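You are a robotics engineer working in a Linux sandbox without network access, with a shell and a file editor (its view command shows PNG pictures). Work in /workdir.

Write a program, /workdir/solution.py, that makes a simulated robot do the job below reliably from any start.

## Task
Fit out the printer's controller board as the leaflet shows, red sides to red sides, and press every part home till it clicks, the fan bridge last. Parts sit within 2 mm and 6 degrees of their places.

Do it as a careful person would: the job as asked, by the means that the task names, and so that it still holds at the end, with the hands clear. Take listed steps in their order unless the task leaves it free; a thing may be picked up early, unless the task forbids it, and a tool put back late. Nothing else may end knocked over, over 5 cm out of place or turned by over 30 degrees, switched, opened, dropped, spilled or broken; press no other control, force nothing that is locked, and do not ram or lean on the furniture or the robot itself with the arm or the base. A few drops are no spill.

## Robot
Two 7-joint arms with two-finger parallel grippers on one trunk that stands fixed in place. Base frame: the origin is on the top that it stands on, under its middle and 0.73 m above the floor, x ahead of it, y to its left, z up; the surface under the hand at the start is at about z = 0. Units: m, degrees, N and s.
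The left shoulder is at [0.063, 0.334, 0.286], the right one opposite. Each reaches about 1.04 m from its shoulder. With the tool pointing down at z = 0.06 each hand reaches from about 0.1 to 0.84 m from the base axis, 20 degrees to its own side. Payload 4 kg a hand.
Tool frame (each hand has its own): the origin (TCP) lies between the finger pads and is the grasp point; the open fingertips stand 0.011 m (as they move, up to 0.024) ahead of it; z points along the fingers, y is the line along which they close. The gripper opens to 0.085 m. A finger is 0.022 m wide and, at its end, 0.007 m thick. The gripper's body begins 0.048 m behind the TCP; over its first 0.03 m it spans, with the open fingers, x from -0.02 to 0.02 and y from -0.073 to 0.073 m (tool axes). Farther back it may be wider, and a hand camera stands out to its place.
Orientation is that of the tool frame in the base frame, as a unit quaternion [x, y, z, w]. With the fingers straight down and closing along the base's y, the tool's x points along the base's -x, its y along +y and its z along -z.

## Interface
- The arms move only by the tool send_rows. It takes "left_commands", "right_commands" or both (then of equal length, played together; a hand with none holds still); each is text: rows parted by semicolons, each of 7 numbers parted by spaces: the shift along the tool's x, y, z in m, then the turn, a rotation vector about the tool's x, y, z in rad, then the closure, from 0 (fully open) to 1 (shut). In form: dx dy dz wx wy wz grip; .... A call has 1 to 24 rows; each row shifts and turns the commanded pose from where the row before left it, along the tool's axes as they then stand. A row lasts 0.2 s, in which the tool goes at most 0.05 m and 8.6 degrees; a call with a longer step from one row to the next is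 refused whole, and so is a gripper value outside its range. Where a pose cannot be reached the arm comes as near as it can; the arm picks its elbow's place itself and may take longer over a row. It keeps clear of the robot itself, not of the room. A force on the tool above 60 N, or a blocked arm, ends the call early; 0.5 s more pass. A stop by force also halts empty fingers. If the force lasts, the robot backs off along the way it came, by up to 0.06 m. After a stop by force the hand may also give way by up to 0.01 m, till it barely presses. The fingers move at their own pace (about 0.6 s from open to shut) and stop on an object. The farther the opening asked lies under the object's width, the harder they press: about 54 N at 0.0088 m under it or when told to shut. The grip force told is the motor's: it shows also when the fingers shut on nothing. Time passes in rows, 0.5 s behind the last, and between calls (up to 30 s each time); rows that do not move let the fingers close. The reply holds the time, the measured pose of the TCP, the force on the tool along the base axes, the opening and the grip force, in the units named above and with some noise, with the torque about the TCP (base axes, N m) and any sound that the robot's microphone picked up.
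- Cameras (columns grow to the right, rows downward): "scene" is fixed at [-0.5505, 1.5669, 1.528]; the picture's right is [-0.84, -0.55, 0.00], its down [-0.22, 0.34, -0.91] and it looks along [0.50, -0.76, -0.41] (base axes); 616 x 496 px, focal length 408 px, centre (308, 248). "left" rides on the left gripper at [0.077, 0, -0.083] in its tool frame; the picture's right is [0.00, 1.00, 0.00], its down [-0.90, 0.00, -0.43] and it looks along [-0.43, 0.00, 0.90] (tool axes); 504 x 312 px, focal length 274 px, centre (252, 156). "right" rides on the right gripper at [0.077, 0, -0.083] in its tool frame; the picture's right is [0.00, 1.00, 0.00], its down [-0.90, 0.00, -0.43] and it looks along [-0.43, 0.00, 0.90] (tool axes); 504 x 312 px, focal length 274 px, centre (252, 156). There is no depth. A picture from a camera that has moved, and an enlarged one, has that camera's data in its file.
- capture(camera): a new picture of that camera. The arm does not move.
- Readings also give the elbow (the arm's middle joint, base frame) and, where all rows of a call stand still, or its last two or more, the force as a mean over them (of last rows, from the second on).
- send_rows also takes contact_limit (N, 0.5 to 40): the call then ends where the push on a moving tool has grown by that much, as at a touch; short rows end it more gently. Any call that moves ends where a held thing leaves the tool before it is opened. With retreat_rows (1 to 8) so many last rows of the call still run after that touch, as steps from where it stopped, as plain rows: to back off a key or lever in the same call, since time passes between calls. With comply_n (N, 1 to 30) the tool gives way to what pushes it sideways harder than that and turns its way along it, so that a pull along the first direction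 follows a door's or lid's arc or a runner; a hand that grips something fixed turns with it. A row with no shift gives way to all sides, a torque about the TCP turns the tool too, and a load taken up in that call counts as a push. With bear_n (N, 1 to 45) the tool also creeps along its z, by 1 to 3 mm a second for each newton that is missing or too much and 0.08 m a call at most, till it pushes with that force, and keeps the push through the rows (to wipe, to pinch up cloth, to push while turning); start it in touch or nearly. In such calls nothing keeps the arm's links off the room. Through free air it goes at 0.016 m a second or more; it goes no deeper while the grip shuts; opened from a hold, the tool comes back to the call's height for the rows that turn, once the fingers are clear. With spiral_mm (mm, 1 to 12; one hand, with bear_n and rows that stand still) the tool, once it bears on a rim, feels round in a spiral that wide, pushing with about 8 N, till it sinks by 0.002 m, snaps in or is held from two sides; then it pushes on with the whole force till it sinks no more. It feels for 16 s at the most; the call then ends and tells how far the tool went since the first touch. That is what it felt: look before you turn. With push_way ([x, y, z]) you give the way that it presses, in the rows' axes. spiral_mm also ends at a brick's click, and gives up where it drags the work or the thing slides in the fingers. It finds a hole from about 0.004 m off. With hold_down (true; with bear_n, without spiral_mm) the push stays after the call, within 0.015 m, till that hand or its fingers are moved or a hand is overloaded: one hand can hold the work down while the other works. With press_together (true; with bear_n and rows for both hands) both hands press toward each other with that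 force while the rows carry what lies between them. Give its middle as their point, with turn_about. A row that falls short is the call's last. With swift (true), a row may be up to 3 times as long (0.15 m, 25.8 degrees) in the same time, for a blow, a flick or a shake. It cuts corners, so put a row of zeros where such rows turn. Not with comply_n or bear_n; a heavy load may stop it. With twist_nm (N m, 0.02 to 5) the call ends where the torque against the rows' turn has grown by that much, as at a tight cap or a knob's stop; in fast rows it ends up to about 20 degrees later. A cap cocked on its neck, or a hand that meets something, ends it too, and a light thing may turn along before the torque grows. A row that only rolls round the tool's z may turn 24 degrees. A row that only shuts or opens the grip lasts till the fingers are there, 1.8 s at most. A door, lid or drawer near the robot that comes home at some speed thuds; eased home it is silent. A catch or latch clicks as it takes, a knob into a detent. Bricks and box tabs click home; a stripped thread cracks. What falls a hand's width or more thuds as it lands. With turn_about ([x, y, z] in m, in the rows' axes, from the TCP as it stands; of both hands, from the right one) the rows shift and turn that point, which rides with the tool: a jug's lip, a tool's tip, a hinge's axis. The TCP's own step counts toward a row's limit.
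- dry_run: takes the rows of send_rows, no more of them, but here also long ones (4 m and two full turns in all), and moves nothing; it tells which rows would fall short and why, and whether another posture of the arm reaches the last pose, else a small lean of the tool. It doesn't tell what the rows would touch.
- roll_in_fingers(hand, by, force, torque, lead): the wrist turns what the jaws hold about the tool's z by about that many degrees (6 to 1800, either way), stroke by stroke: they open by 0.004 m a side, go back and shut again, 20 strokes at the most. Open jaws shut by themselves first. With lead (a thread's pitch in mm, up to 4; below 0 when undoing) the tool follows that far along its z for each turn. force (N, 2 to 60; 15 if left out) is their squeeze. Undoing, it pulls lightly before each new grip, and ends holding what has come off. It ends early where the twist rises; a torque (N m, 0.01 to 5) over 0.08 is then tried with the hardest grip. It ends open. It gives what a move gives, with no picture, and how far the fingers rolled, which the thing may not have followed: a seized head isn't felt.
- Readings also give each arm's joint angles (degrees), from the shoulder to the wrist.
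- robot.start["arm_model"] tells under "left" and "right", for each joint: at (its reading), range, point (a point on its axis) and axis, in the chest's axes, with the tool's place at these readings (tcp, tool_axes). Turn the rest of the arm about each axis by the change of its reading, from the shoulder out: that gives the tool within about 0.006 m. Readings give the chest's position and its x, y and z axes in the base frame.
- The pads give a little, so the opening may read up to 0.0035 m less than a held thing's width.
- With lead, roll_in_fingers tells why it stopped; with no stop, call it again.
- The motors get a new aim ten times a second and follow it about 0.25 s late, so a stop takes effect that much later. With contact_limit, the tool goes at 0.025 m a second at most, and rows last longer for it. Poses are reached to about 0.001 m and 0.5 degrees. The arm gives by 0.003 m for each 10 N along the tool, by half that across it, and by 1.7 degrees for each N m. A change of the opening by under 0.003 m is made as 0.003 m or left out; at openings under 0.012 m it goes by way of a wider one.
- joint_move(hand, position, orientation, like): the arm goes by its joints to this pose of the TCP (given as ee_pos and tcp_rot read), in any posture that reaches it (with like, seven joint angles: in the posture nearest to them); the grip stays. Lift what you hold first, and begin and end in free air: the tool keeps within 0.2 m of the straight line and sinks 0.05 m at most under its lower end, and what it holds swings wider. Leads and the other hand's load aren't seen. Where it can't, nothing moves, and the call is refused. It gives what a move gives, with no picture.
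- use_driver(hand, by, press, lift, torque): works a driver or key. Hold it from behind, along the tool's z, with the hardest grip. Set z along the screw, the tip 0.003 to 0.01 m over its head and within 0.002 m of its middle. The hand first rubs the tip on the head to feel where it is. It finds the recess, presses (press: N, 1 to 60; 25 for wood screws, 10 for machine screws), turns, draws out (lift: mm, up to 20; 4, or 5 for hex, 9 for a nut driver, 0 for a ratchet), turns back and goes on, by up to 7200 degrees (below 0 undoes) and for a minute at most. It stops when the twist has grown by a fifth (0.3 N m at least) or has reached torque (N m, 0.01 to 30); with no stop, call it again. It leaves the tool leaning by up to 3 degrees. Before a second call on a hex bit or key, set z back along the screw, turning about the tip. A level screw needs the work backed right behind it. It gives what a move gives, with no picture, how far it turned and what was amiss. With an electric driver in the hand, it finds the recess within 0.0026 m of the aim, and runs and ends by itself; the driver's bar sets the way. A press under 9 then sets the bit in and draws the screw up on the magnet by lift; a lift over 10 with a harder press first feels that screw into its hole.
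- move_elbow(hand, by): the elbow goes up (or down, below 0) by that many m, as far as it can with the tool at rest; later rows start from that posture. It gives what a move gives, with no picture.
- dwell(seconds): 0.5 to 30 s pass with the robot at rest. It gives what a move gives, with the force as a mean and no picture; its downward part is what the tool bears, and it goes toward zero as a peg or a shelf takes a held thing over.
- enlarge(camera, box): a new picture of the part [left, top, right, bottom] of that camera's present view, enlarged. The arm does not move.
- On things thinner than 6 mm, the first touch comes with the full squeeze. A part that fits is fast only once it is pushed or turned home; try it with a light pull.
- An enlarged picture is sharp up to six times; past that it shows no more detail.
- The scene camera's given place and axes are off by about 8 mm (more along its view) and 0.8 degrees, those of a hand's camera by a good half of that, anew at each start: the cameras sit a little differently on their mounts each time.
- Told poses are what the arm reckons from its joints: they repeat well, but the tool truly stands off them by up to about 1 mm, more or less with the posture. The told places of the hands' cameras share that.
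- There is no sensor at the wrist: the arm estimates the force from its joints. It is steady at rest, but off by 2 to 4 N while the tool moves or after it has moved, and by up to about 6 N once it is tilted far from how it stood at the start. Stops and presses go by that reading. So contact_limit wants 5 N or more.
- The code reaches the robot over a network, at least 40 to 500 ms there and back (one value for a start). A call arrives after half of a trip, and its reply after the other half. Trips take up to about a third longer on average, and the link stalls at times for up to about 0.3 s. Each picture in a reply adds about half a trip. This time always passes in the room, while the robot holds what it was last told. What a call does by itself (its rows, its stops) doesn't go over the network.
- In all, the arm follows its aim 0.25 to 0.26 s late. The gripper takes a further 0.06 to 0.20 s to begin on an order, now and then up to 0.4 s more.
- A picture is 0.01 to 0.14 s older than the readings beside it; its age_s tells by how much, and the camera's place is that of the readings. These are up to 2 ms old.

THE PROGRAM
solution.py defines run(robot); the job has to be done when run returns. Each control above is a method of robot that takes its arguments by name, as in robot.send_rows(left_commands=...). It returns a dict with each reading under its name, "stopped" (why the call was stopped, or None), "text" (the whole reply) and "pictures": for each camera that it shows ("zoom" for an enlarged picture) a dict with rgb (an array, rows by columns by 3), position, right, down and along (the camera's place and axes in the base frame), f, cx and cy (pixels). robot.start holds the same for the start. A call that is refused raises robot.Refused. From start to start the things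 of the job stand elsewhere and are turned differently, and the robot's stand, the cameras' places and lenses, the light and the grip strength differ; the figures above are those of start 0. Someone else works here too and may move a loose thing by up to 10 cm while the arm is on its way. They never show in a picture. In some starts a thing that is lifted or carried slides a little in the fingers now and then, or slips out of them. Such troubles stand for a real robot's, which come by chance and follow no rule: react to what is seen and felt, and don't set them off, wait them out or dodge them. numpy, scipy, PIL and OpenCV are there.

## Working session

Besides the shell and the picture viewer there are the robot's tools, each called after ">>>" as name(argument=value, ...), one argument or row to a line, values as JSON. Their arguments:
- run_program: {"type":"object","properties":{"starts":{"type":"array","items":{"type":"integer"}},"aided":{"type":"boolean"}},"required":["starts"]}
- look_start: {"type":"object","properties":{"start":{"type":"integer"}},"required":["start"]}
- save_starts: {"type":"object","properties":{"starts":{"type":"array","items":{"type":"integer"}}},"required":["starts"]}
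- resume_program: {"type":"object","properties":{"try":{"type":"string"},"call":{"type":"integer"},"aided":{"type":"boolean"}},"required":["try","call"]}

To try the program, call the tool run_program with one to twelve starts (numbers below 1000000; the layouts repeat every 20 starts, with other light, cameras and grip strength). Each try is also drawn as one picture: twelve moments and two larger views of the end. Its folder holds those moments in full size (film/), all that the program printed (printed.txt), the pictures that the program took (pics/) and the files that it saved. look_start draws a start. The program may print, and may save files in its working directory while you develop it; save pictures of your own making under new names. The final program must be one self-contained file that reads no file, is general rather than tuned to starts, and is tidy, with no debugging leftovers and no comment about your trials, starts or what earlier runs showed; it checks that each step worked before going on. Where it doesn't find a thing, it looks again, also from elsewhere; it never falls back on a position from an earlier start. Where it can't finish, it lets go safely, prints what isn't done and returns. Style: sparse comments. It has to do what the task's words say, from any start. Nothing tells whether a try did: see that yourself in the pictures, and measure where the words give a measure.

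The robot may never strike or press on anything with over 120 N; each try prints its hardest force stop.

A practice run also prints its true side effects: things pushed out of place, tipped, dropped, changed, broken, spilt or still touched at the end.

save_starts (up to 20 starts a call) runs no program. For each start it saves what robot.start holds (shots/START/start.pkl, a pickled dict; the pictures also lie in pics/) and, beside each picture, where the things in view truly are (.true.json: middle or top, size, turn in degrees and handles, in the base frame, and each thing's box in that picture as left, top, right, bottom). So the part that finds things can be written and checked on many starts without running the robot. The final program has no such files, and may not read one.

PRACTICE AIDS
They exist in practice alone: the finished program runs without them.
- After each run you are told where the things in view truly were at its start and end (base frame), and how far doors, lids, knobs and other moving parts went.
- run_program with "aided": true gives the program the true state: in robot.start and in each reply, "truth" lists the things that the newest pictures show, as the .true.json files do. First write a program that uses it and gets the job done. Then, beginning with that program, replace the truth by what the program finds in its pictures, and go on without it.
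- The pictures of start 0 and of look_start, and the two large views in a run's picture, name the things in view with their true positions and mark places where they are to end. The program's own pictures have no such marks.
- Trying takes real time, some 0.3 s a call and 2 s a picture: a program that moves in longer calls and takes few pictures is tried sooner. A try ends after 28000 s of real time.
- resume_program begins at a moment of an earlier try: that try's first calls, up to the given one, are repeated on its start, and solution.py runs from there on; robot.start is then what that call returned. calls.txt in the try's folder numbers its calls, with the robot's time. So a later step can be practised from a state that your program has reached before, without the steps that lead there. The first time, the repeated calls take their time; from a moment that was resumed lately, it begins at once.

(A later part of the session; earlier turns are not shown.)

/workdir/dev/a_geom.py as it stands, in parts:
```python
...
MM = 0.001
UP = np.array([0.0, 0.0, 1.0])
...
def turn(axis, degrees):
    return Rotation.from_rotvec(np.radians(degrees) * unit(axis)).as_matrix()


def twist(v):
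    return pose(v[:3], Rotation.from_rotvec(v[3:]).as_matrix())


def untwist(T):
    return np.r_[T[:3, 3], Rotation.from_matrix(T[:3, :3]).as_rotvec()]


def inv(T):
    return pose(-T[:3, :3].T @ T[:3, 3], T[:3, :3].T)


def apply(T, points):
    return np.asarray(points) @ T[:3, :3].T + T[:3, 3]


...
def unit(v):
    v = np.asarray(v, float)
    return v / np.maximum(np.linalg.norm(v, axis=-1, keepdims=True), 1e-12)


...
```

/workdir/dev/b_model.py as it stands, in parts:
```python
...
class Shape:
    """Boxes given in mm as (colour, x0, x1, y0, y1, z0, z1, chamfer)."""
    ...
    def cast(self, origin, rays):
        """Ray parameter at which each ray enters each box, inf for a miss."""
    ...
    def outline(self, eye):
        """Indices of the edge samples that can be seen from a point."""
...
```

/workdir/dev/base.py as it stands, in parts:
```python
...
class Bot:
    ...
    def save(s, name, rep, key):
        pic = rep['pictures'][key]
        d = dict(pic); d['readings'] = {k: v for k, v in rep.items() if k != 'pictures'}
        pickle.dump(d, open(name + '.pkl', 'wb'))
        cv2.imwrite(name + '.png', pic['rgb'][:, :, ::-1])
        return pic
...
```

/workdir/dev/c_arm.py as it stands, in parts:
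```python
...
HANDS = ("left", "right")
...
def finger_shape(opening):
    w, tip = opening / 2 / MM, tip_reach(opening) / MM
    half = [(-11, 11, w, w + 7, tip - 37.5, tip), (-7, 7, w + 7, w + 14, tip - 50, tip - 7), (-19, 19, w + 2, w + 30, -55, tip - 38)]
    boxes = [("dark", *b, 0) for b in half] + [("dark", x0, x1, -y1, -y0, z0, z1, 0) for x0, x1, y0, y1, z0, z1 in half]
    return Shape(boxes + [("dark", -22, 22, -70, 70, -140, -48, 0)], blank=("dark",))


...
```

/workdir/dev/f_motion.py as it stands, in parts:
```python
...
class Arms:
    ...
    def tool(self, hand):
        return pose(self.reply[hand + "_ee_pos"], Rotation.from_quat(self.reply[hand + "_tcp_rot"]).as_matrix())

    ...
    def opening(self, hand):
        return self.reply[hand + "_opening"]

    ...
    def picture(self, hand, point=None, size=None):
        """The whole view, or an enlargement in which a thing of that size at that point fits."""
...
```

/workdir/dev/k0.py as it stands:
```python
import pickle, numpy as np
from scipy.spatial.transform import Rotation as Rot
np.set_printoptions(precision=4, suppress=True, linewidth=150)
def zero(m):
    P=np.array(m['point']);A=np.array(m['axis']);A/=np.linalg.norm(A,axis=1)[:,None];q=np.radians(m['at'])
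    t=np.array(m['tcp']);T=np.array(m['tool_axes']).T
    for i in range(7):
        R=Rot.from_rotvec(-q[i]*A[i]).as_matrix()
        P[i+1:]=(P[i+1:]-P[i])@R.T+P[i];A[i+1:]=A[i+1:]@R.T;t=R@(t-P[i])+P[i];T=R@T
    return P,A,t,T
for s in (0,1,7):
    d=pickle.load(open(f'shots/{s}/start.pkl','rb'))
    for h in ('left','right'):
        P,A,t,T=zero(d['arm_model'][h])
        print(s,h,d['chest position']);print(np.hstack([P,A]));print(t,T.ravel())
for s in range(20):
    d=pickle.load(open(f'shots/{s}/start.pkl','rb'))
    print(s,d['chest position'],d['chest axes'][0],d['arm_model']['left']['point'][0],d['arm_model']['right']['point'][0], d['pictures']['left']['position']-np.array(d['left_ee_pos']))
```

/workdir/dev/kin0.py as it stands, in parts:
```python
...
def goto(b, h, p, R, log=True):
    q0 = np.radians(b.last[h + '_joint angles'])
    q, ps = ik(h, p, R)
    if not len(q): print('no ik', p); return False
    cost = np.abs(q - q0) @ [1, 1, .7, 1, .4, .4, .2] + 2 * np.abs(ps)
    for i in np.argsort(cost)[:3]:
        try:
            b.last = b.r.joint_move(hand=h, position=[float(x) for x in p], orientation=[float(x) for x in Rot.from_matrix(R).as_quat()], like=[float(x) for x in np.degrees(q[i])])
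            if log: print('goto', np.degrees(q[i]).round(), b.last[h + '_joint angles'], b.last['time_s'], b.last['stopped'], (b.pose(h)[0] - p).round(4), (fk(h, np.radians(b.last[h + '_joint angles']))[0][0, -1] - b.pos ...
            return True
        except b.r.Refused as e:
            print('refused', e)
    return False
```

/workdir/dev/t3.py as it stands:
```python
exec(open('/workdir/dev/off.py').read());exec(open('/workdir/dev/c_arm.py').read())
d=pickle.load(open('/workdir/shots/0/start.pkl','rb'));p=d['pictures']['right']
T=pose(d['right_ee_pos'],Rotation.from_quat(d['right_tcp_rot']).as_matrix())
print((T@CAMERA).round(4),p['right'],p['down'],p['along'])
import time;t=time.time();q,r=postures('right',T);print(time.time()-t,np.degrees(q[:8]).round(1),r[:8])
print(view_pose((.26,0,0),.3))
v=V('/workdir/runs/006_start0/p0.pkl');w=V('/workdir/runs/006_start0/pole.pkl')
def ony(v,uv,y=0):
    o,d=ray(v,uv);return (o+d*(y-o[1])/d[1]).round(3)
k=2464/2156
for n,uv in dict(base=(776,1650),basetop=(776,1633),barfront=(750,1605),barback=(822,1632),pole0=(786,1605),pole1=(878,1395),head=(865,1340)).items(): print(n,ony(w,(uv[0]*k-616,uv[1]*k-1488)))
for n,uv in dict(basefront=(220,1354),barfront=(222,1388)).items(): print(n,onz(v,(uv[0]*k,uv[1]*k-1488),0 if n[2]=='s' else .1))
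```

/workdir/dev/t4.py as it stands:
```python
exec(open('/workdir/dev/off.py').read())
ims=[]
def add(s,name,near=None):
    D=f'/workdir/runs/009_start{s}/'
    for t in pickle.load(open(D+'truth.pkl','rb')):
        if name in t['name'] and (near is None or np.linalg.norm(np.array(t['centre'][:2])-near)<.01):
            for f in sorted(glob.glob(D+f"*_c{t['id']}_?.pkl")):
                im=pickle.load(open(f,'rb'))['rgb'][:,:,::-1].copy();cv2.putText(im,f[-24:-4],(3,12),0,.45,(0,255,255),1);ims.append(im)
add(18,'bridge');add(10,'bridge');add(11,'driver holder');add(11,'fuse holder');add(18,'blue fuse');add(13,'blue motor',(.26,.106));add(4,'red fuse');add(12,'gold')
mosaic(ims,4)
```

View /workdir/pics/v.png

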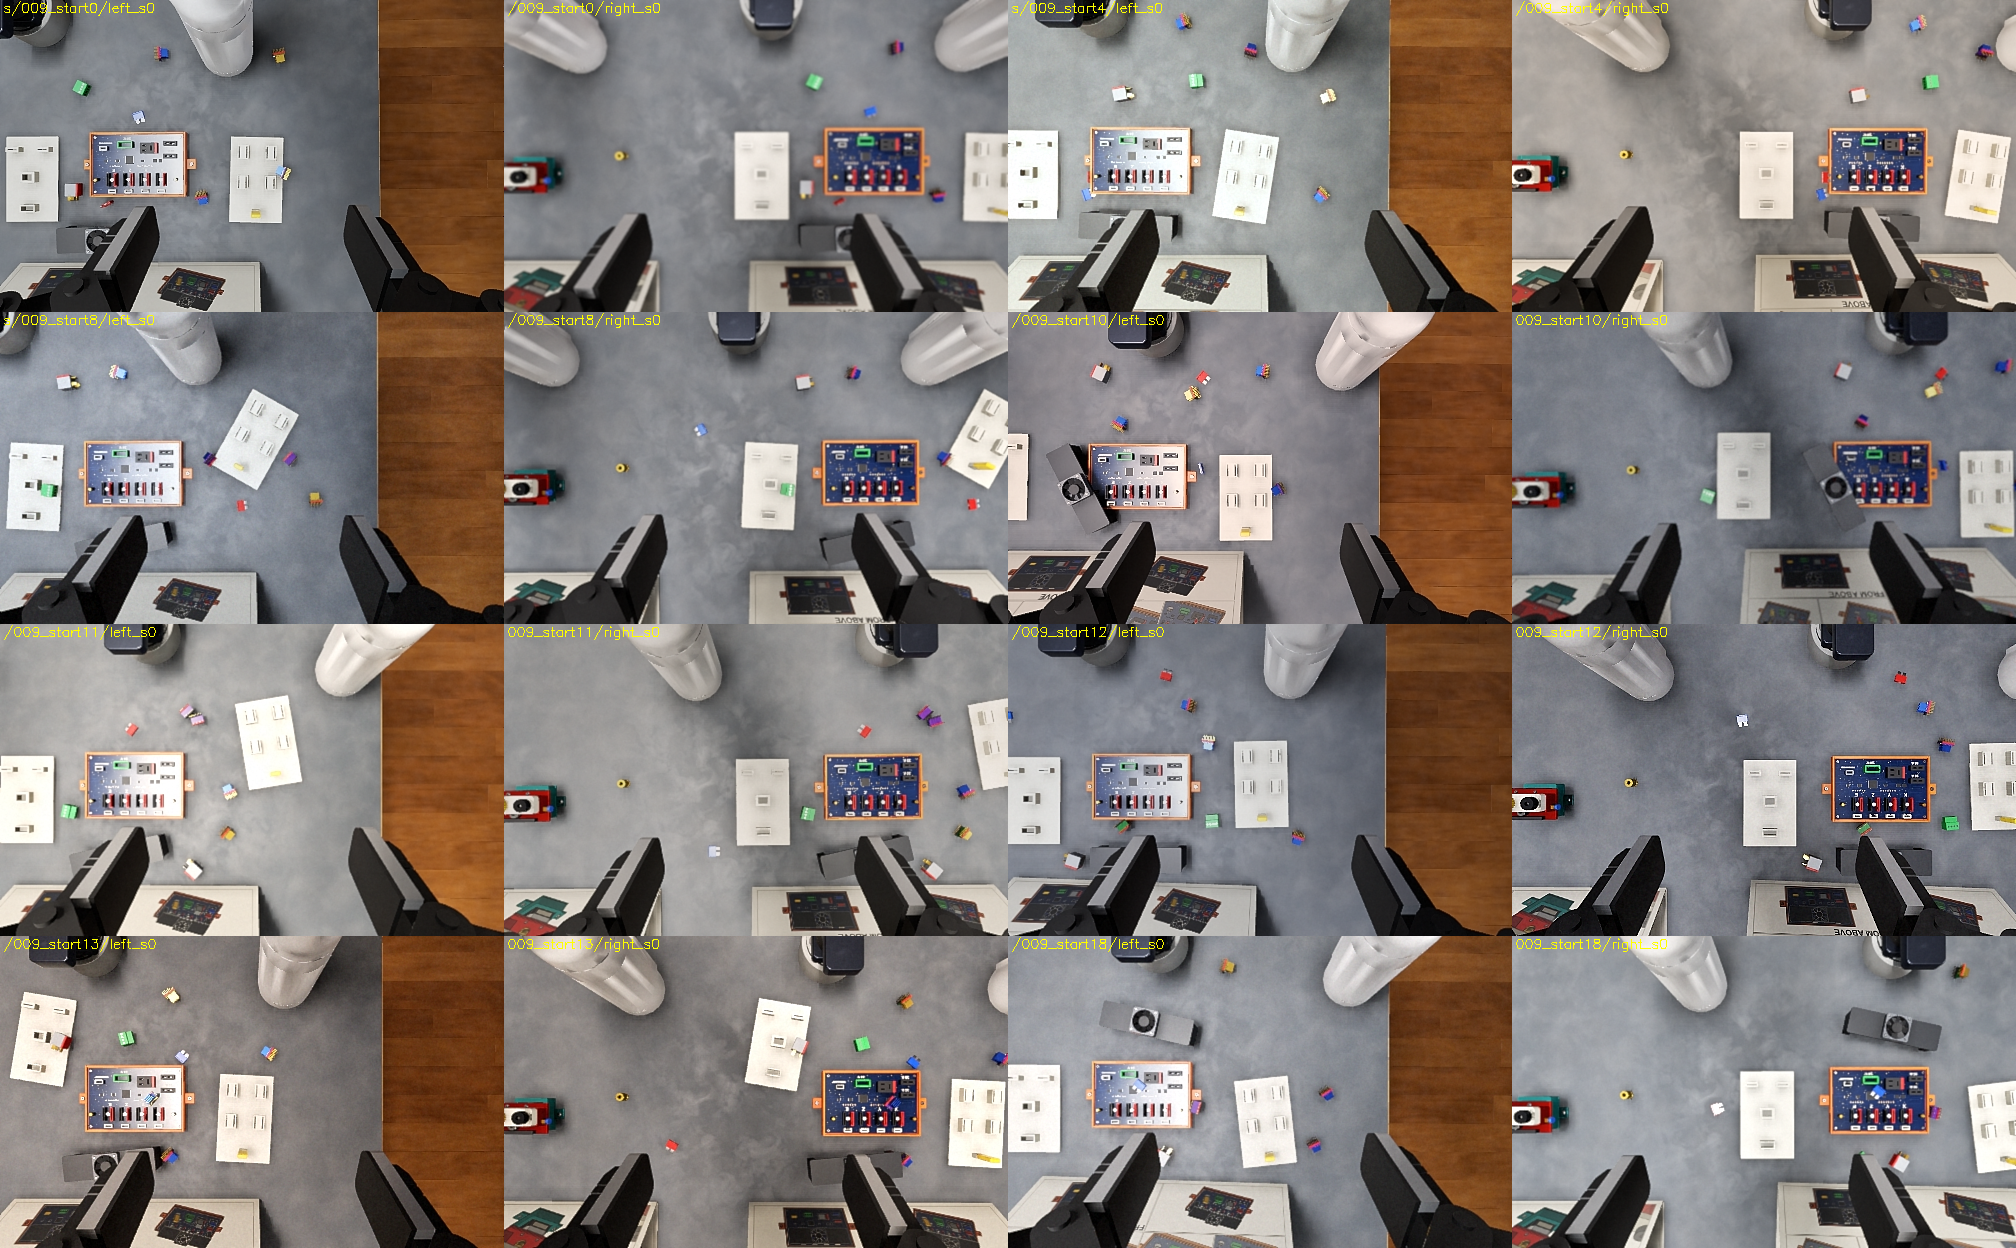

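```bash
cd /workdir && cat > dev/e_edges.py <<'E'

# ---------------------------------------------------------------- pictures and edge fitting

PICTURE, FOCAL = np.array([504.0, 312.0]), 273.9


class View:
    """One picture of a hand's camera, with the fingers that may hide things in it."""

    def __init__(self, arms, hand, picture):
        self.hand, self.mounts, self.rgb, self.f = hand, arms.mount, picture["rgb"], picture["f"]
        self.centre = np.array([picture["cx"], picture["cy"]]) - 0.5
        self.size = np.array(self.rgb.shape[1::-1])
        axes = np.array([picture[k] for k in ("right", "down", "along")]).T
        self.told = pose(picture["position"], Rotation.from_matrix(axes).as_matrix())
        self.fingers = [(finger_shape(arms.opening(h)), arms.tool(h)) for h in HANDS]
        self.smooth = cv2.GaussianBlur(np.sqrt(self.rgb.astype(np.float32) / 255), (0, 0), 0.9)

    @property
    def pose(self):
        return self.told @ self.mounts[self.hand]

    def project(self, points, camera=None):
        Q = apply(inv(self.pose if camera is None else camera), points)
        return self.f * Q[..., :2] / np.maximum(Q[..., 2:], 0.01) + self.centre

    def rays(self, pixels):
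        xy = (np.asarray(pixels) - self.centre) / self.f
        return np.concatenate([xy, np.ones(xy.shape[:-1] + (1,))], -1) @ self.pose[:3, :3].T

    def on_level(self, pixels, z):
        eye, rays = self.pose[:3, 3], self.rays(pixels)
        return eye + rays * (z - eye[2]) / np.minimum(rays[..., 2:], -1e-3)

    def inside(self, pixels, border=0):
        return ((pixels >= border) & (pixels <= self.size - 1 - border)).all(-1)

    def hidden(self, points, others=()):
        eye, covered = self.pose[:3, 3], np.zeros(len(points), bool)
        for shape, T in [*self.fingers, *others]:
            covered |= shape.cast(apply(inv(T), eye), (points - eye) @ T[:3, :3]).min(0) < 0.997
        return covered


def find_edges(view, camera, shape, T, reach, others):
    """Model edge samples, the planes through the camera in which the picture shows them, and their weights."""
    index = shape.outline(apply(inv(T), camera[:3, 3]))
    points = apply(T, shape.points[index])
    pixels, scale = view.project(points, camera), view.f / np.maximum(apply(inv(camera), points)[:, 2], 0.01)
    along = view.project(points + 1e-4 * shape.tangents[index] @ T[:3, :3].T, camera) - pixels
    keep = view.inside(pixels, 3) & (np.linalg.norm(along, axis=1) > 0.3e-4 * scale) & ~view.hidden(points, others)
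    if not keep.any():
        return index[:0], np.zeros((0, 3)), np.zeros(0), 1.0
    index, pixels, along, scale = index[keep], pixels[keep], unit(along[keep]), np.median(scale[keep])
    across, span = along[:, ::-1] * [1, -1], int(max(3, np.ceil(2 * reach * scale)))
    steps = np.arange(-span - 1, span + 2)
    grids = [(pixels[:, None] + steps[:, None] * across[:, None] + t * along[:, None]).astype(np.float32) for t in (-1.5, 0, 1.5)]
    profile = sum(cv2.remap(view.smooth, g[..., 0], g[..., 1], cv2.INTER_LINEAR, borderMode=cv2.BORDER_REPLICATE) for g in grids) / 3
    slope, steps = np.linalg.norm(profile[:, 2:] - profile[:, :-2], axis=2), steps[2:-2]
    peaks = slope[:, 1:-1] * ((slope[:, 1:-1] >= slope[:, :-2]) & (slope[:, 1:-1] >= slope[:, 2:]))
    rows, k = np.arange(len(index)), (np.sqrt(peaks) * np.exp(-0.5 * (steps / (reach * scale + 1)) ** 2)).argmax(1)
    a, b, c = slope[rows, k], slope[rows, k + 1], slope[rows, k + 2]
    offset = steps[k] + np.clip(0.5 * (a - c) / np.minimum(a - 2 * b + c, -1e-6), -0.5, 0.5)
    found = (pixels + offset[:, None] * across - view.centre) / view.f
    planes = unit(np.c_[across, -(across * found).sum(1)])
    return index, planes, np.clip((peaks[rows, k] - 0.015) / 0.07, 0, 1), 1 / scale


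def fit_edges(shape, T, views, reaches, slack=(3, 3, 3, 15, 15, 15), others=(), calibrate=False):
    """Refine a pose (slack in mm and degrees); gives it and the share of edges that the pictures bear out."""
    stances = []
    for view in views:
        view.stance = next((i for i, S in enumerate(stances) if np.abs(S - view.told).max() < 0.001), len(stances))
        stances += [view.told] * (view.stance == len(stances))
    spread = np.r_[slack, [4, 4, 4, 0.6, 0.6, 0.6] * 2, [0.4, 0.4, 0.4, 0.08, 0.08, 0.08] * len(stances)].reshape(-1, 6) * np.repeat([MM, np.pi / 180], 3)
    spread[1:3] *= 1 if calibrate else 1e-3
    if len(stances) == 1:
        spread[3:] *= 1e-3
    state, support = np.zeros_like(spread), 0.0
    for reach in np.array(reaches) * MM:
        H, g, good, seen = np.diag(spread.ravel() ** -2), (state / spread ** 2).ravel(), 0.0, 1e-9
        S = T @ twist(state[0])
        for view in views:
            blocks = [0, 1 + HANDS.index(view.hand), 3 + view.stance]
            camera = view.pose @ twist(state[blocks[1]] + state[blocks[2]])
            index, planes, weight, pixel = find_edges(view, camera, shape, S, reach, others)
            relative, local = inv(camera) @ S, shape.points[index]
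            points, normals = apply(relative, local), planes @ relative[:3, :3]
            miss, own = (points * planes).sum(1), -np.c_[planes, np.cross(points, planes)]
            J = np.c_[normals @ twist(state[0])[:3, :3].T, np.cross(local, normals), own, own]
            good, seen = good + weight @ np.exp(-0.5 * (miss / (0.15 * MM + 0.5 * pixel)) ** 2), seen + len(index)
            weight = weight / (1 + (miss / (0.4 * reach + 0.4 * pixel)) ** 2) / (0.3 * MM + 1.5 * pixel + 0.5 * reach) ** 2
            columns = (6 * np.array(blocks)[:, None] + np.arange(6)).ravel()
            H[np.ix_(columns, columns)] += J.T @ (J * weight[:, None])
            g[columns] += J.T @ (weight * miss)
        state, support = state - np.linalg.solve(H, g).reshape(-1, 6), good / seen
    if calibrate:
        for hand, change in zip(HANDS, state[1:3]):
            views[0].mounts[hand] = views[0].mounts[hand] @ twist(change)
    return T @ twist(state[0]), support

E
cat > dev/off.py <<'E'
import pickle, glob, sys, os, time
def debug(*a): print(*a)
for _f in sorted(glob.glob('/workdir/dev/[a-z]_*.py')):
    exec(compile(open(_f).read(), _f, 'exec'))
np.set_printoptions(precision=3, suppress=True, linewidth=170)
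class FakeArms(Arms):
    def __init__(s, mount=None):
        s.mount = mount or {h: np.eye(4) for h in HANDS}; s.things = []; s.load = {h: None for h in HANDS}; s.random = np.random.default_rng(0)
    def view(s, fn):
        d = pickle.load(open(fn, 'rb')); s.reply = d['readings']
        v = View(s, d.get('hand', 'left'), d); v.name = fn.split('/')[-1][:-4]; return v
def draw(v, shape, T, sc=1, im=None, col=(255, 255, 0), cam=None):
    im = cv2.resize(v.rgb[:, :, ::-1], None, fx=sc, fy=sc, interpolation=cv2.INTER_CUBIC) if im is None else im
    cam = v.pose if cam is None else cam
    idx = shape.outline(apply(inv(T), cam[:3, 3]))
    for u in (v.project(apply(T, shape.points[idx]), cam) + .5) * sc - .5:
        if 0 <= u[0] < im.shape[1] - 1 and 0 <= u[1] < im.shape[0] - 1: im[int(round(u[1])), int(round(u[0]))] = col
    return im
def label(im, t):
    im = np.ascontiguousarray(im); cv2.putText(im, t, (3, 12), 0, .42, (0, 255, 255), 1); return im
def mosaic(ims, cols, fn='/workdir/pics/v.png'):
    H = max(i.shape[0] for i in ims); W = max(i.shape[1] for i in ims)
    o = np.zeros((-(-len(ims) // cols) * H, cols * W, 3), np.uint8)
    for k, i in enumerate(ims): o[k // cols * H:k // cols * H + i.shape[0], k % cols * W:k % cols * W + i.shape[1]] = i
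    cv2.imwrite(fn, o)
def tri(obs):
    A = np.zeros((3, 3)); b = np.zeros(3)
    for v, uv in obs:
        o, d = v.pose[:3, 3], unit(v.rays(uv)); M = np.eye(3) - np.outer(d, d); A += M; b += M @ o
    return np.linalg.solve(A, b)
def bundle(make, par, scenes, reaches, fixed=(), blank=(), spacing=1., free_mount=False, prior=1., dof=np.ones(6)):
    """scenes: dict(T, views). Fits the parameters of a model over many scenes."""
    keys = [k for k in par if k not in fixed]; p0 = dict(par); par = dict(par); K = len(keys)
    for sc in scenes:
        st = []
        for v in sc['views']:
            v.stance = next((i for i, S in enumerate(st) if np.abs(S - v.told).max() < 0.001), len(st)); st += [v.told] * (v.stance == len(st))
        sc['spread'] = np.r_[np.maximum(dof, 1e-4) * [30, 30, 30, 90, 90, 90], np.array([4, 4, 4, .6, .6, .6] * 2) * (1 if free_mount else 1e-3), [.4, .4, .4, .08, .08, .08] * len(st)].reshape(-1, 6) * np.repeat([MM, np.pi / 180], 3)
        sc.setdefault('state', np.zeros_like(sc['spread']))
    for reach in np.array(reaches) * MM:
        sh = Shape(make(par), spacing, blank)
        def pts(boxes):
            t = np.array([b[1:] for b in boxes], float) * MM; lo, hi, c = t[:, 0:6:2], t[:, 1:6:2], t[:, 6]
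            o = sh.owner; X = sh.points; dlo, dhi = X - sh.lo[o], sh.hi[o] - X; fr = dlo / (dlo + dhi)
            cs = np.where(sh.chamfer > 0, c / np.maximum(sh.chamfer, 1e-9), 1)[o][:, None]
            return np.where(np.abs(sh.tangents) > .5, lo[o] + fr * (hi[o] - lo[o]), np.where(dlo < dhi, lo[o] + dlo * cs, hi[o] - dhi * cs))
        D = np.stack([(pts(make({**par, k: par[k] + .01})) - sh.points) / .01 for k in keys], 2) if K else np.zeros((len(sh.points), 3, 0))
        HP = np.eye(K) / prior ** 2; gP = np.array([par[k] - p0[k] for k in keys]) / prior ** 2; allr = []
        for sc in scenes:
            n = sc['spread'].size; H = np.zeros((K + n, K + n)); g = np.zeros(K + n); S = sc['T']; st = sc['state']
            H[K:, K:] = np.diag(sc['spread'].ravel() ** -2); g[K:] = (st / sc['spread'] ** 2).ravel(); good = seen = 1e-9
            for v in sc['views']:
                bl = [0, 1 + HANDS.index(v.hand), 3 + v.stance]; v.cam = cam = v.pose @ twist(st[bl[1]] + st[bl[2]])
                idx, pl, w, px = find_edges(v, cam, sh, S, reach, sc.get('others', ()))
                rel = inv(cam) @ S; L = sh.points[idx]; P = apply(rel, L); N = pl @ rel[:3, :3]; r = (P * pl).sum(1); own = -np.c_[pl, np.cross(P, pl)]
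                J = np.c_[np.einsum('ni,nik->nk', N, D[idx]), N, np.cross(L, N), own, own]; allr.append(r[w > .5])
                good += w @ np.exp(-.5 * (r / (.15 * MM + .5 * px)) ** 2); seen += len(idx)
                w = w / (1 + (r / (.4 * reach + .4 * px)) ** 2) / (.3 * MM + 1.5 * px + .5 * reach) ** 2
                col = np.r_[np.arange(K), K + (6 * np.array(bl)[:, None] + np.arange(6)).ravel()]
                H[np.ix_(col, col)] += J.T @ (J * w[:, None]); g[col] += J.T @ (w * r)
            Hi = np.linalg.inv(H[K:, K:]); sc['lin'] = Hi, H[K:, :K], g[K:]; sc['support'] = good / seen
            HP += H[:K, :K] - H[:K, K:] @ Hi @ H[K:, :K]; gP += g[:K] - H[:K, K:] @ Hi @ g[K:]
        d = -np.linalg.solve(HP, gP) if K else np.zeros(0)
        for k, x in zip(keys, d): par[k] += float(x)
        for sc in scenes:
            Hi, B, g = sc['lin']; x = (-Hi @ (g + B @ d)).reshape(-1, 6)
            sc['T'] = sc['T'] @ twist(x[0]); sc['state'][1:] += x[1:]
    print('median', np.median(np.abs(np.concatenate(allr))) / MM, 'support', np.mean([sc['support'] for sc in scenes]))
    return par
def ortho(v, T, z, x0, x1, y0, y1, s=16, axes=(0, 1, 2), grid=5, gamma=.7):
    gx, gy = np.meshgrid(x0 + (np.arange(int((x1 - x0) * s)) + .5) / s, y1 - (np.arange(int((y1 - y0) * s)) + .5) / s)
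    P = np.zeros(gx.shape + (3,)); P[..., axes[0]] = gx; P[..., axes[1]] = gy; P[..., axes[2]] = z
    uv = v.project(apply(T, P * MM), getattr(v, 'cam', None)).astype(np.float32)
    im = cv2.remap((255 * (v.rgb[:, :, ::-1] / 255.) ** gamma).astype(np.uint8), uv[..., 0], uv[..., 1], cv2.INTER_CUBIC)
    for x in range(int(np.ceil(x0)), int(x1) + 1):
        u = int(round((x - x0) * s))
        if x % grid == 0:
            im[::4, min(u, im.shape[1] - 1)] = (0, 255, 255); cv2.putText(im, str(x), (u + 2, 12), 0, .4, (0, 255, 255), 1)
        elif s > 5: im[:5, min(u, im.shape[1] - 1)] = (0, 255, 255)
    for y in range(int(np.ceil(y0)), int(y1) + 1):
        u = int(round((y1 - y) * s))
        if y % grid == 0:
            im[min(u, im.shape[0] - 1), ::4] = (0, 255, 255); cv2.putText(im, str(y), (6, u - 2), 0, .4, (0, 255, 255), 1)
        elif s > 5: im[min(u, im.shape[0] - 1), :5] = (0, 255, 255)
    return im
STARTS = {0: .175, 4: None, 8: None, 10: None, 11: None, 12: None, 13: None, 18: None}
for _s in STARTS:
    STARTS[_s] = float([l for l in open(f'/workdir/runs/009_start{_s}/printed.txt') if l.startswith('yb')][0].split()[1])
E
mkdir -p dev/old && mv dev/t1.py dev/t2.py dev/t3.py dev/t4.py dev/k0.py dev/kin0.py dev/base.py dev/board.pkl dev/old/
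cat > dev/fitboard.py <<'E'
exec(open('/workdir/dev/off.py').read())
par=dict(fx=80,fy=54,fw=3,fz=12.5,fc=.4,pz=9,px=75,py=49,dx=13.65,dy=25.4,dr=6.2,dw=2.16,dl=11.2,dz=18.3,dc=.35,jx=13.65,jy=44.9,jw=6.35,jl=2.96,jz=15.3,
 ux=-56.5,uy1=-13.65,uy2=-35,uw=11.15,ul=4.33,uz=19,rx0=-31.7,rx1=-7.3,rxr=-35.7,ry=-27.3,rl=9.3,rz=19.7,gx=17.55,gy=-33.1,gw=12.1,gl=5.85,gz=21,sx=54.65,sy=-27.2,sw=6.3,sl=3.4,sz=19,c=.5,cx=13.65,cy=-7.8,cw=6.8,cz=10.8,ty=8.7,tx=96,tz=3)
def make(p):
    class P: pass
    P.__dict__; q=type('q',(),p)
    fx,fy,fw,fz,fc,pz=q.fx,q.fy,q.fw,q.fz,q.fc,q.pz
    B=[('orange',-fx,fx,-fy,-fy+fw,0,fz,fc),('orange',-fx,fx,fy-fw,fy,0,fz,fc),('orange',-fx,-fx+fw,-fy,fy,0,fz,fc),('orange',fx-fw,fx,-fy,fy,0,fz,fc),
       ('pcb',-q.px,q.px,-q.py,q.py,pz-1.6,pz,0),('orange',-q.tx,-fx,-q.ty,q.ty,0,q.tz,fc),('orange',fx,q.tx,-q.ty,q.ty,0,q.tz,fc)]
    for k in (-3,-1,1,3):
        B+=[(n,k*q.dx+s*q.dr-q.dw,k*q.dx+s*q.dr+q.dw,q.dy-q.dl,q.dy+q.dl,pz,q.dz,q.dc) for n,s in (('red',-1),('black',1))]
        B+=[('white',k*q.jx-q.jw,k*q.jx+q.jw,q.jy-q.jl,q.jy+q.jl,pz,q.jz,0)]
    B+=[('black',q.ux-q.uw,q.ux+q.uw,y-q.ul,y+q.ul,pz,q.uz,q.c) for y in (q.uy1,q.uy2)]
    B+=[('black',q.rx0,q.rx1,q.ry-q.rl,q.ry+q.rl,pz,q.rz,q.c),('red',q.rxr,q.rx0,q.ry-q.rl,q.ry+q.rl,pz,q.rz,q.c),('green',q.gx-q.gw,q.gx+q.gw,q.gy-q.gl,q.gy+q.gl,pz,q.gz,q.c),('white',q.sx-q.sw,q.sx+q.sw,q.sy-q.sl,q.sy+q.sl,pz,q.sz,q.c),('black',q.cx-q.cw,q.cx+q.cw,q.cy-q.cw,q.cy+q.cw,pz,q.cz,0)]
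    return B
if __name__=='__main__':
    scenes=[]
    for s,yb in STARTS.items():
        a=FakeArms(); D=f'/workdir/runs/009_start{s}/'
        vs=[a.view(f) for f in sorted(glob.glob(D+'*_b?_[z01].pkl'))]
        T=pose((.26,yb,0),turn(UP,-90)); t=time.time()
        T,sup=fit_edges(Shape(make(par),2.5),T,[v for v in vs if v.name[-1]=='z'],[4,4,3,3,2,2,1.5,1,1,.7,.5],(3,3,.01,.01,.01,1),calibrate=True)
        print(s,len(vs),untwist(T)*1000,round(sup,2),[untwist(a.mount[h])*1000 for h in HANDS],time.time()-t)
        scenes.append(dict(T=T,views=vs,a=a,s=s))
    par=bundle(make,par,scenes,[1,1,.7,.7,.5,.5,.4,.3,.3,.3],free_mount=True,spacing=2,dof=np.array([1,1,0,0,0,1]))
    print({k:round(float(x),2) for k,x in par.items()})
    for sc in scenes: print(sc['s'],sc['T'][:3,3]*1000,np.degrees(untwist(sc['T'])[5]),sc['support'],np.sqrt((sc['state'][3:]**2).mean(0))*1000)
    pickle.dump((par,{sc['s']:(sc['T'],{h:sc['a'].mount[h]@twist(sc['state'][1+i]) for i,h in enumerate(HANDS)},{v.name:v.cam for v in sc['views']}) for sc in scenes}),open('/workdir/dev/board.pkl','wb'))
    sh=Shape(make(par),.5); sc=scenes[1]
    mosaic([label(draw(v,sh,sc['T'],1.5,cam=v.cam),v.name) for v in sc['views'][1::6]][:6],2)
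E
python3 dev/fitboard.py
```

```text
0 27 [  260.122   174.807     0.        0.008     0.021 -1566.173] 0.46 [array([-0.37 , -3.117,  3.143, -6.893,  1.184,  2.852]), array([ 2.66 ,  4.198,  5.262, 17.623, -4.308, -2.695])] 0.4961516857147217
4 30 [  259.6      75.086     0.        0.018     0.002 -1574.288] 0.33 [array([-0.228, -1.792, 10.554, -7.85 , -1.101,  1.99 ]), array([ 1.334, -0.886,  3.728, -6.203,  1.671,  0.624])] 0.5747220516204834
8 30 [  260.038   224.941     0.        0.039     0.001 -1569.898] 0.46 [array([  6.747,  -0.318,   5.663,  -3.022, -15.841,  -6.249]), array([-1.878, -0.94 ,  4.8  , -3.247,  6.972,  2.128])] 0.5083644390106201
10 30 [  259.874   -25.498     0.        0.002     0.001 -1570.994] 0.32 [array([-2.032,  2.486,  1.343, 14.346, 15.789,  5.005]), array([-4.652,  1.67 ,  1.447, 10.666, 10.373,  8.82 ])] 0.5898525714874268
11 30 [  259.803   -24.96      0.       -0.013     0.023 -1572.653] 0.39 [array([  0.456,  -3.175,  10.058, -16.548,   2.046,  -3.393]), array([-0.633,  0.38 ,  2.689,  9.827, -1.183,  5.094])] 0.565072774887085
12 30 [  260.044    74.96      0.        0.        0.005 -1561.223] 0.43 [array([  4.935,  -1.196,   5.362,   0.469, -13.599, -16.389]), array([  5.338,  -1.548,   5.219,   4.717, -16.253, -16.329])] 0.5214297771453857
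13 30 [  259.799    75.169    -0.        0.004    -0.012 -1568.334] 0.36 [array([ 0.094,  1.817,  7.864,  9.287, -5.475,  0.223]), array([ -0.334,  -4.719,   1.758, -10.719,  10.457,  -1.209])] 0.5186071395874023
18 30 [  259.98    -24.516    -0.        0.005     0.008 -1575.595] 0.31 [array([ -0.587,  -6.126,   4.971, -26.21 ,   2.842,  -1.257]), array([ 0.077,  3.18 ,  2.117, 19.453,  3.231,  7.188])] 0.573845624923706
median 0.24153220252978724 support 0.4784211524952529
{'fx': 76.82, 'fy': 51.76, 'fw': 3.06, 'fz': 12.81, 'fc': 0.7, 'pz': 9.79, 'px': 73.22, 'py': 47.95, 'dx': 13.04, 'dy': 24.48, 'dr': 5.9, 'dw': 1.81, 'dl': 10.56, 'dz': 18.37, 'dc': 0.04, 'jx': 13.01, 'jy': 43.11, 'jw': 6.07, 'jl': 2.83, 'jz': 15.58, 'ux': -53.78, 'uy1': -12.78, 'uy2': -33.28, 'uw': 10.6, 'ul': 4.15, 'uz': 19.3, 'rx0': -30.25, 'rx1': -6.94, 'rxr': -33.86, 'ry': -25.78, 'rl': 8.82, 'rz': 20.15, 'gx': 16.86, 'gy': -31.48, 'gw': 11.55, 'gl': 5.4, 'gz': 21.44, 'sx': 52.4, 'sy': -25.9, 'sw': 5.77, 'sl': 3.11, 'sz': 19.54, 'c': 0.55, 'cx': 13.31, 'cy': -7.17, 'cw': 6.41, 'cz': 11.65, 'ty': 8.2, 'tx': 91.62, 'tz': 3.5}
0 [259.861 175.02    0.001] -90.12570617350148 0.591262748010648 [0.203 0.162 0.478 0.704 0.769 0.686]
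4 [259.295  75.373   0.   ] -90.69860353861213 0.3968316863870167 [0.14  0.201 0.588 0.688 0.411 0.974]
8 [259.87  225.077   0.001] -90.682085798305 0.6645015568924004 [0.237 0.217 0.447 0.749 0.926 0.854]
10 [259.8   -25.637   0.   ] -90.68283565659856 0.34335213889282984 [0.186 0.271 0.43  0.551 0.534 0.555]
11 [259.78 -25.06   0.  ] -90.78955374849792 0.5676168093549142 [0.393 0.28  0.733 0.562 1.276 0.642]
12 [259.909  75.002   0.   ] -88.99656529371876 0.5218679157554703 [0.237 0.204 0.273 0.591 0.452 0.908]
13 [259.956  75.187  -0.001] -89.56147952948727 0.38282338831289237 [0.237 0.264 0.401 0.541 1.009 0.703]
18 [259.888 -24.248  -0.   ] -90.95389328208624 0.3591129763558515 [0.244 0.187 0.47  0.714 0.868 0.582]
```

View /workdir/pics/v.png

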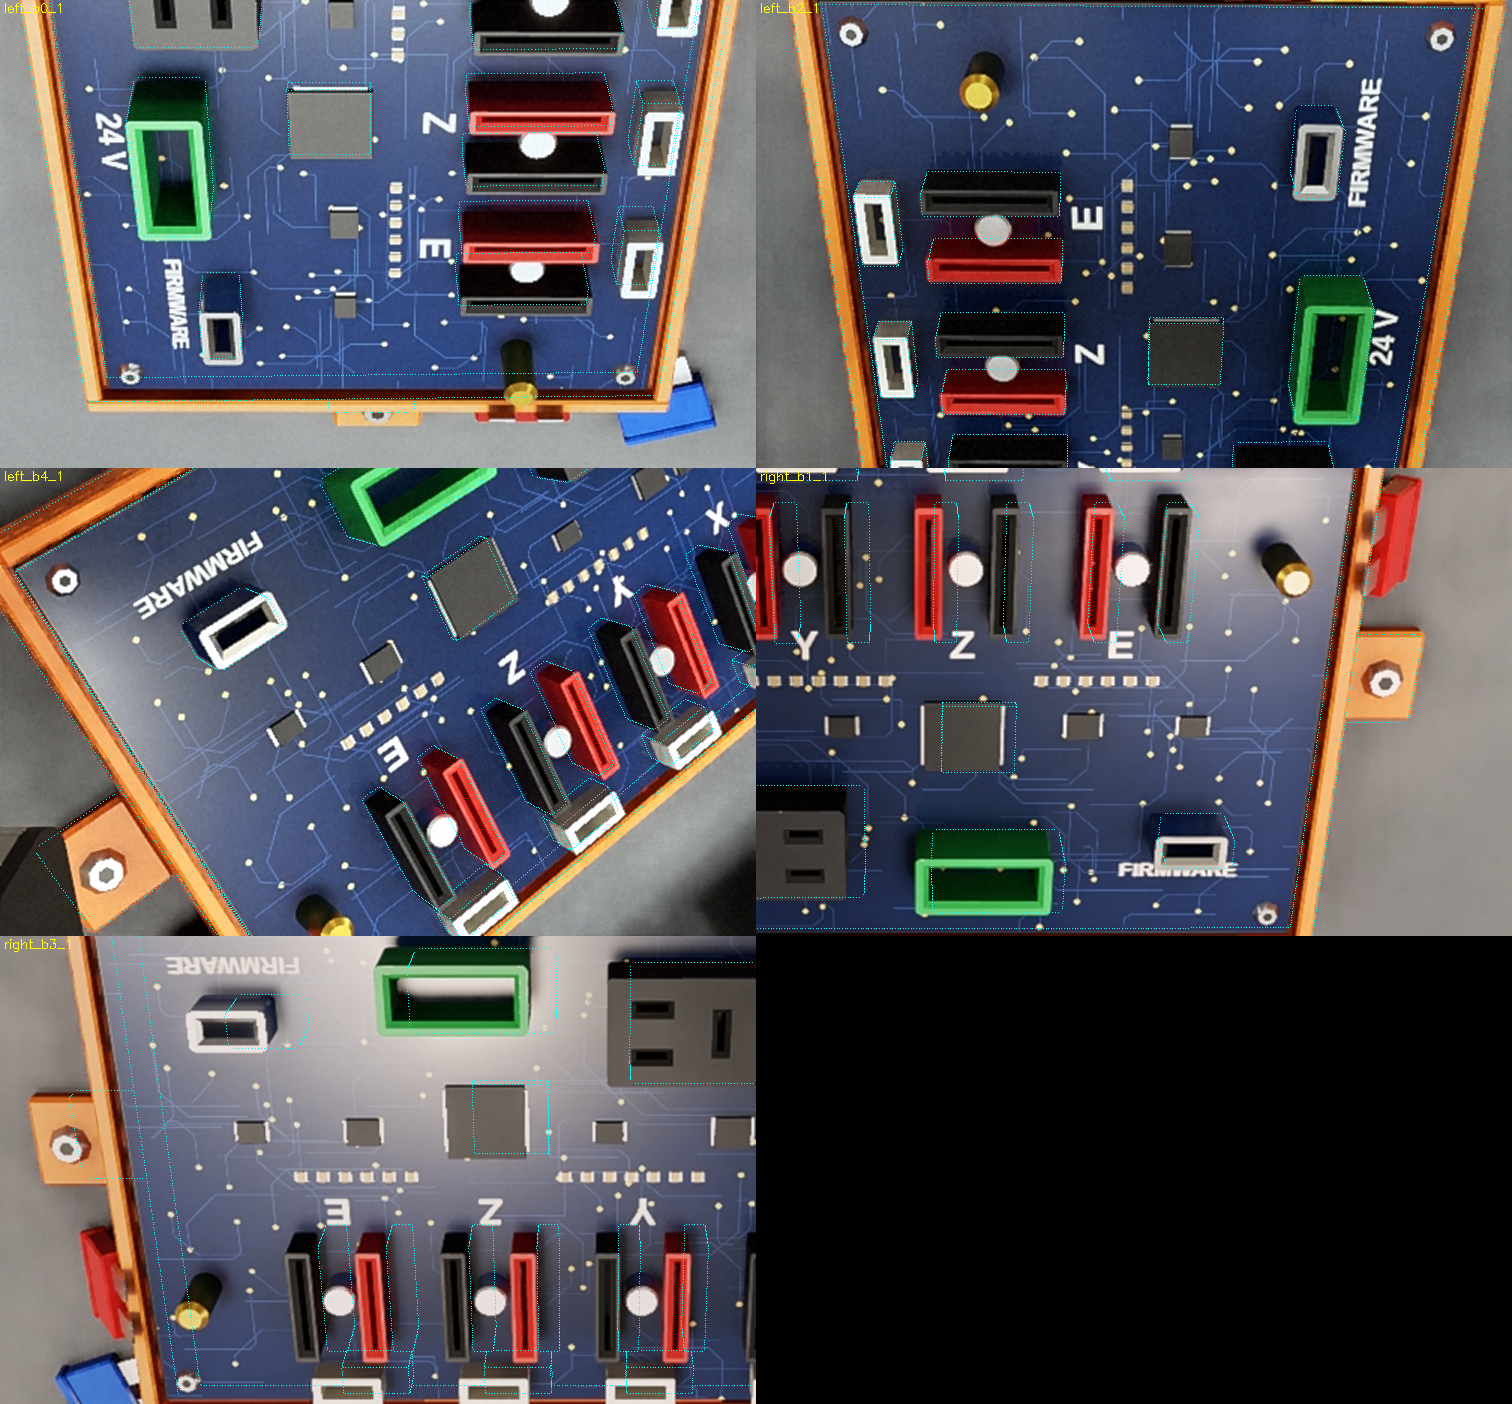

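```bash
cd /workdir && cat > /tmp/c1.py <<'E'
exec(open('/workdir/dev/off.py').read())
import matplotlib; 
E
python3 /tmp/c1.py 2>&1 | tail -1
cat > /tmp/c1.py <<'E'
exec(open('/workdir/dev/off.py').read())
ims=[];allp=[]
for s in STARTS:
    a=FakeArms(); D=f'/workdir/runs/009_start{s}/'
    tr=pickle.load(open(D+'truth.pkl','rb'))
    for h in HANDS:
        o=[]
        for n in ('s0','s1','b0','b1','b2'):
            if not os.path.exists(D+f'{h}_{n}.pkl'): continue
            v=a.view(D+f'{h}_{n}.pkl'); p=v.rgb.reshape(-1,3).astype(float); mx=p.max(1); mn=p.min(1)
            k=(mx-mn<.25*mx)&(mn>70)&(mx<190); m=np.median(p[k],0); o.append(np.r_[m.mean(),np.median(p[k]/p[k].mean(1)[:,None],0)[[0,2]]])
        print(s,h,*[np.round(x,2) for x in o])
    for t in tr:
        if 'driver' in t['name'] and 'holder' not in t['name']:
            for f in sorted(glob.glob(D+f"*_c{t['id']}_0.pkl")): ims.append(label(a.view(f).rgb[6:306,102:402,::-1],f"{s} {t['tilt']}"))
mosaic(ims[:30],6)
E
python3 /tmp/c1.py
```

```text
ModuleNotFoundError: No module named 'matplotlib'
0 left [123.33   0.96   1.04] [129.33   0.96   1.04] [134.     0.96   1.04] [122.33   0.96   1.04] [106.33   0.96   1.04]
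0 right [132.     0.98   1.02] [128.     0.98   1.02] [103.67   0.98   1.02] [113.     0.98   1.02] [122.67   0.98   1.03]
4 left [157.67   0.99   1.  ] [147.     0.99   1.  ] [157.     0.99   1.  ] [130.33   0.99   1.  ] [132.33   0.99   1.  ]
4 right [154.33   1.04   0.96] [152.     1.04   0.96] [136.     1.04   0.96] [134.     1.04   0.96] [146.     1.04   0.96]
8 left [140.     0.95   1.06] [141.67   0.94   1.06] [154.33   0.95   1.06] [133.     0.95   1.06] [124.     0.94   1.07]
8 right [135.     0.98   1.02] [155.     0.98   1.03] [136.     0.98   1.03] [139.     0.98   1.03] [142.     0.98   1.03]
10 left [137.     1.01   1.01] [129.     1.     1.02] [127.     1.01   1.02] [130.33   1.     1.02] [121.33   1.     1.02]
10 right [122.67   0.96   1.06] [122.     0.95   1.06] [115.67   0.95   1.06] [116.     0.95   1.06] [115.67   0.95   1.06]
11 left [165.     1.01   0.99] [153.     1.01   0.99] [169.     1.01   0.99] [131.67   1.01   0.99] [168.67   1.01   0.99]
11 right [151.33   1.01   0.99] [155.33   1.01   0.99] [119.     1.01   0.99] [113.     1.01   0.99] [140.33   1.01   0.99]
12 left [126.67   0.96   1.06] [135.     0.95   1.06] [133.33   0.95   1.06] [130.     0.95   1.06] [121.33   0.95   1.07]
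12 right [125.     0.97   1.05] [129.67   0.97   1.05] [105.     0.96   1.05] [104.67   0.96   1.05] [121.33   0.97   1.05]
13 left [127.     1.05   0.96] [126.67   1.05   0.96] [132.     1.05   0.96] [123.67   1.05   0.96] [108.67   1.05   0.96]
13 right [131.33   1.03   0.97] [129.33   1.03   0.97] [112.67   1.04   0.97] [101.67   1.04   0.97] [112.     1.03   0.97]
18 left [150.33   0.98   1.03] [143.67   0.97   1.03] [148.     0.98   1.03] [138.33   0.98   1.03] [127.33   0.97   1.04]
18 right [151.67   0.97   1.03] [146.67   0.97   1.03] [131.     0.97   1.04] [124.67   0.97   1.03] [133.     0.97   1.03]
```

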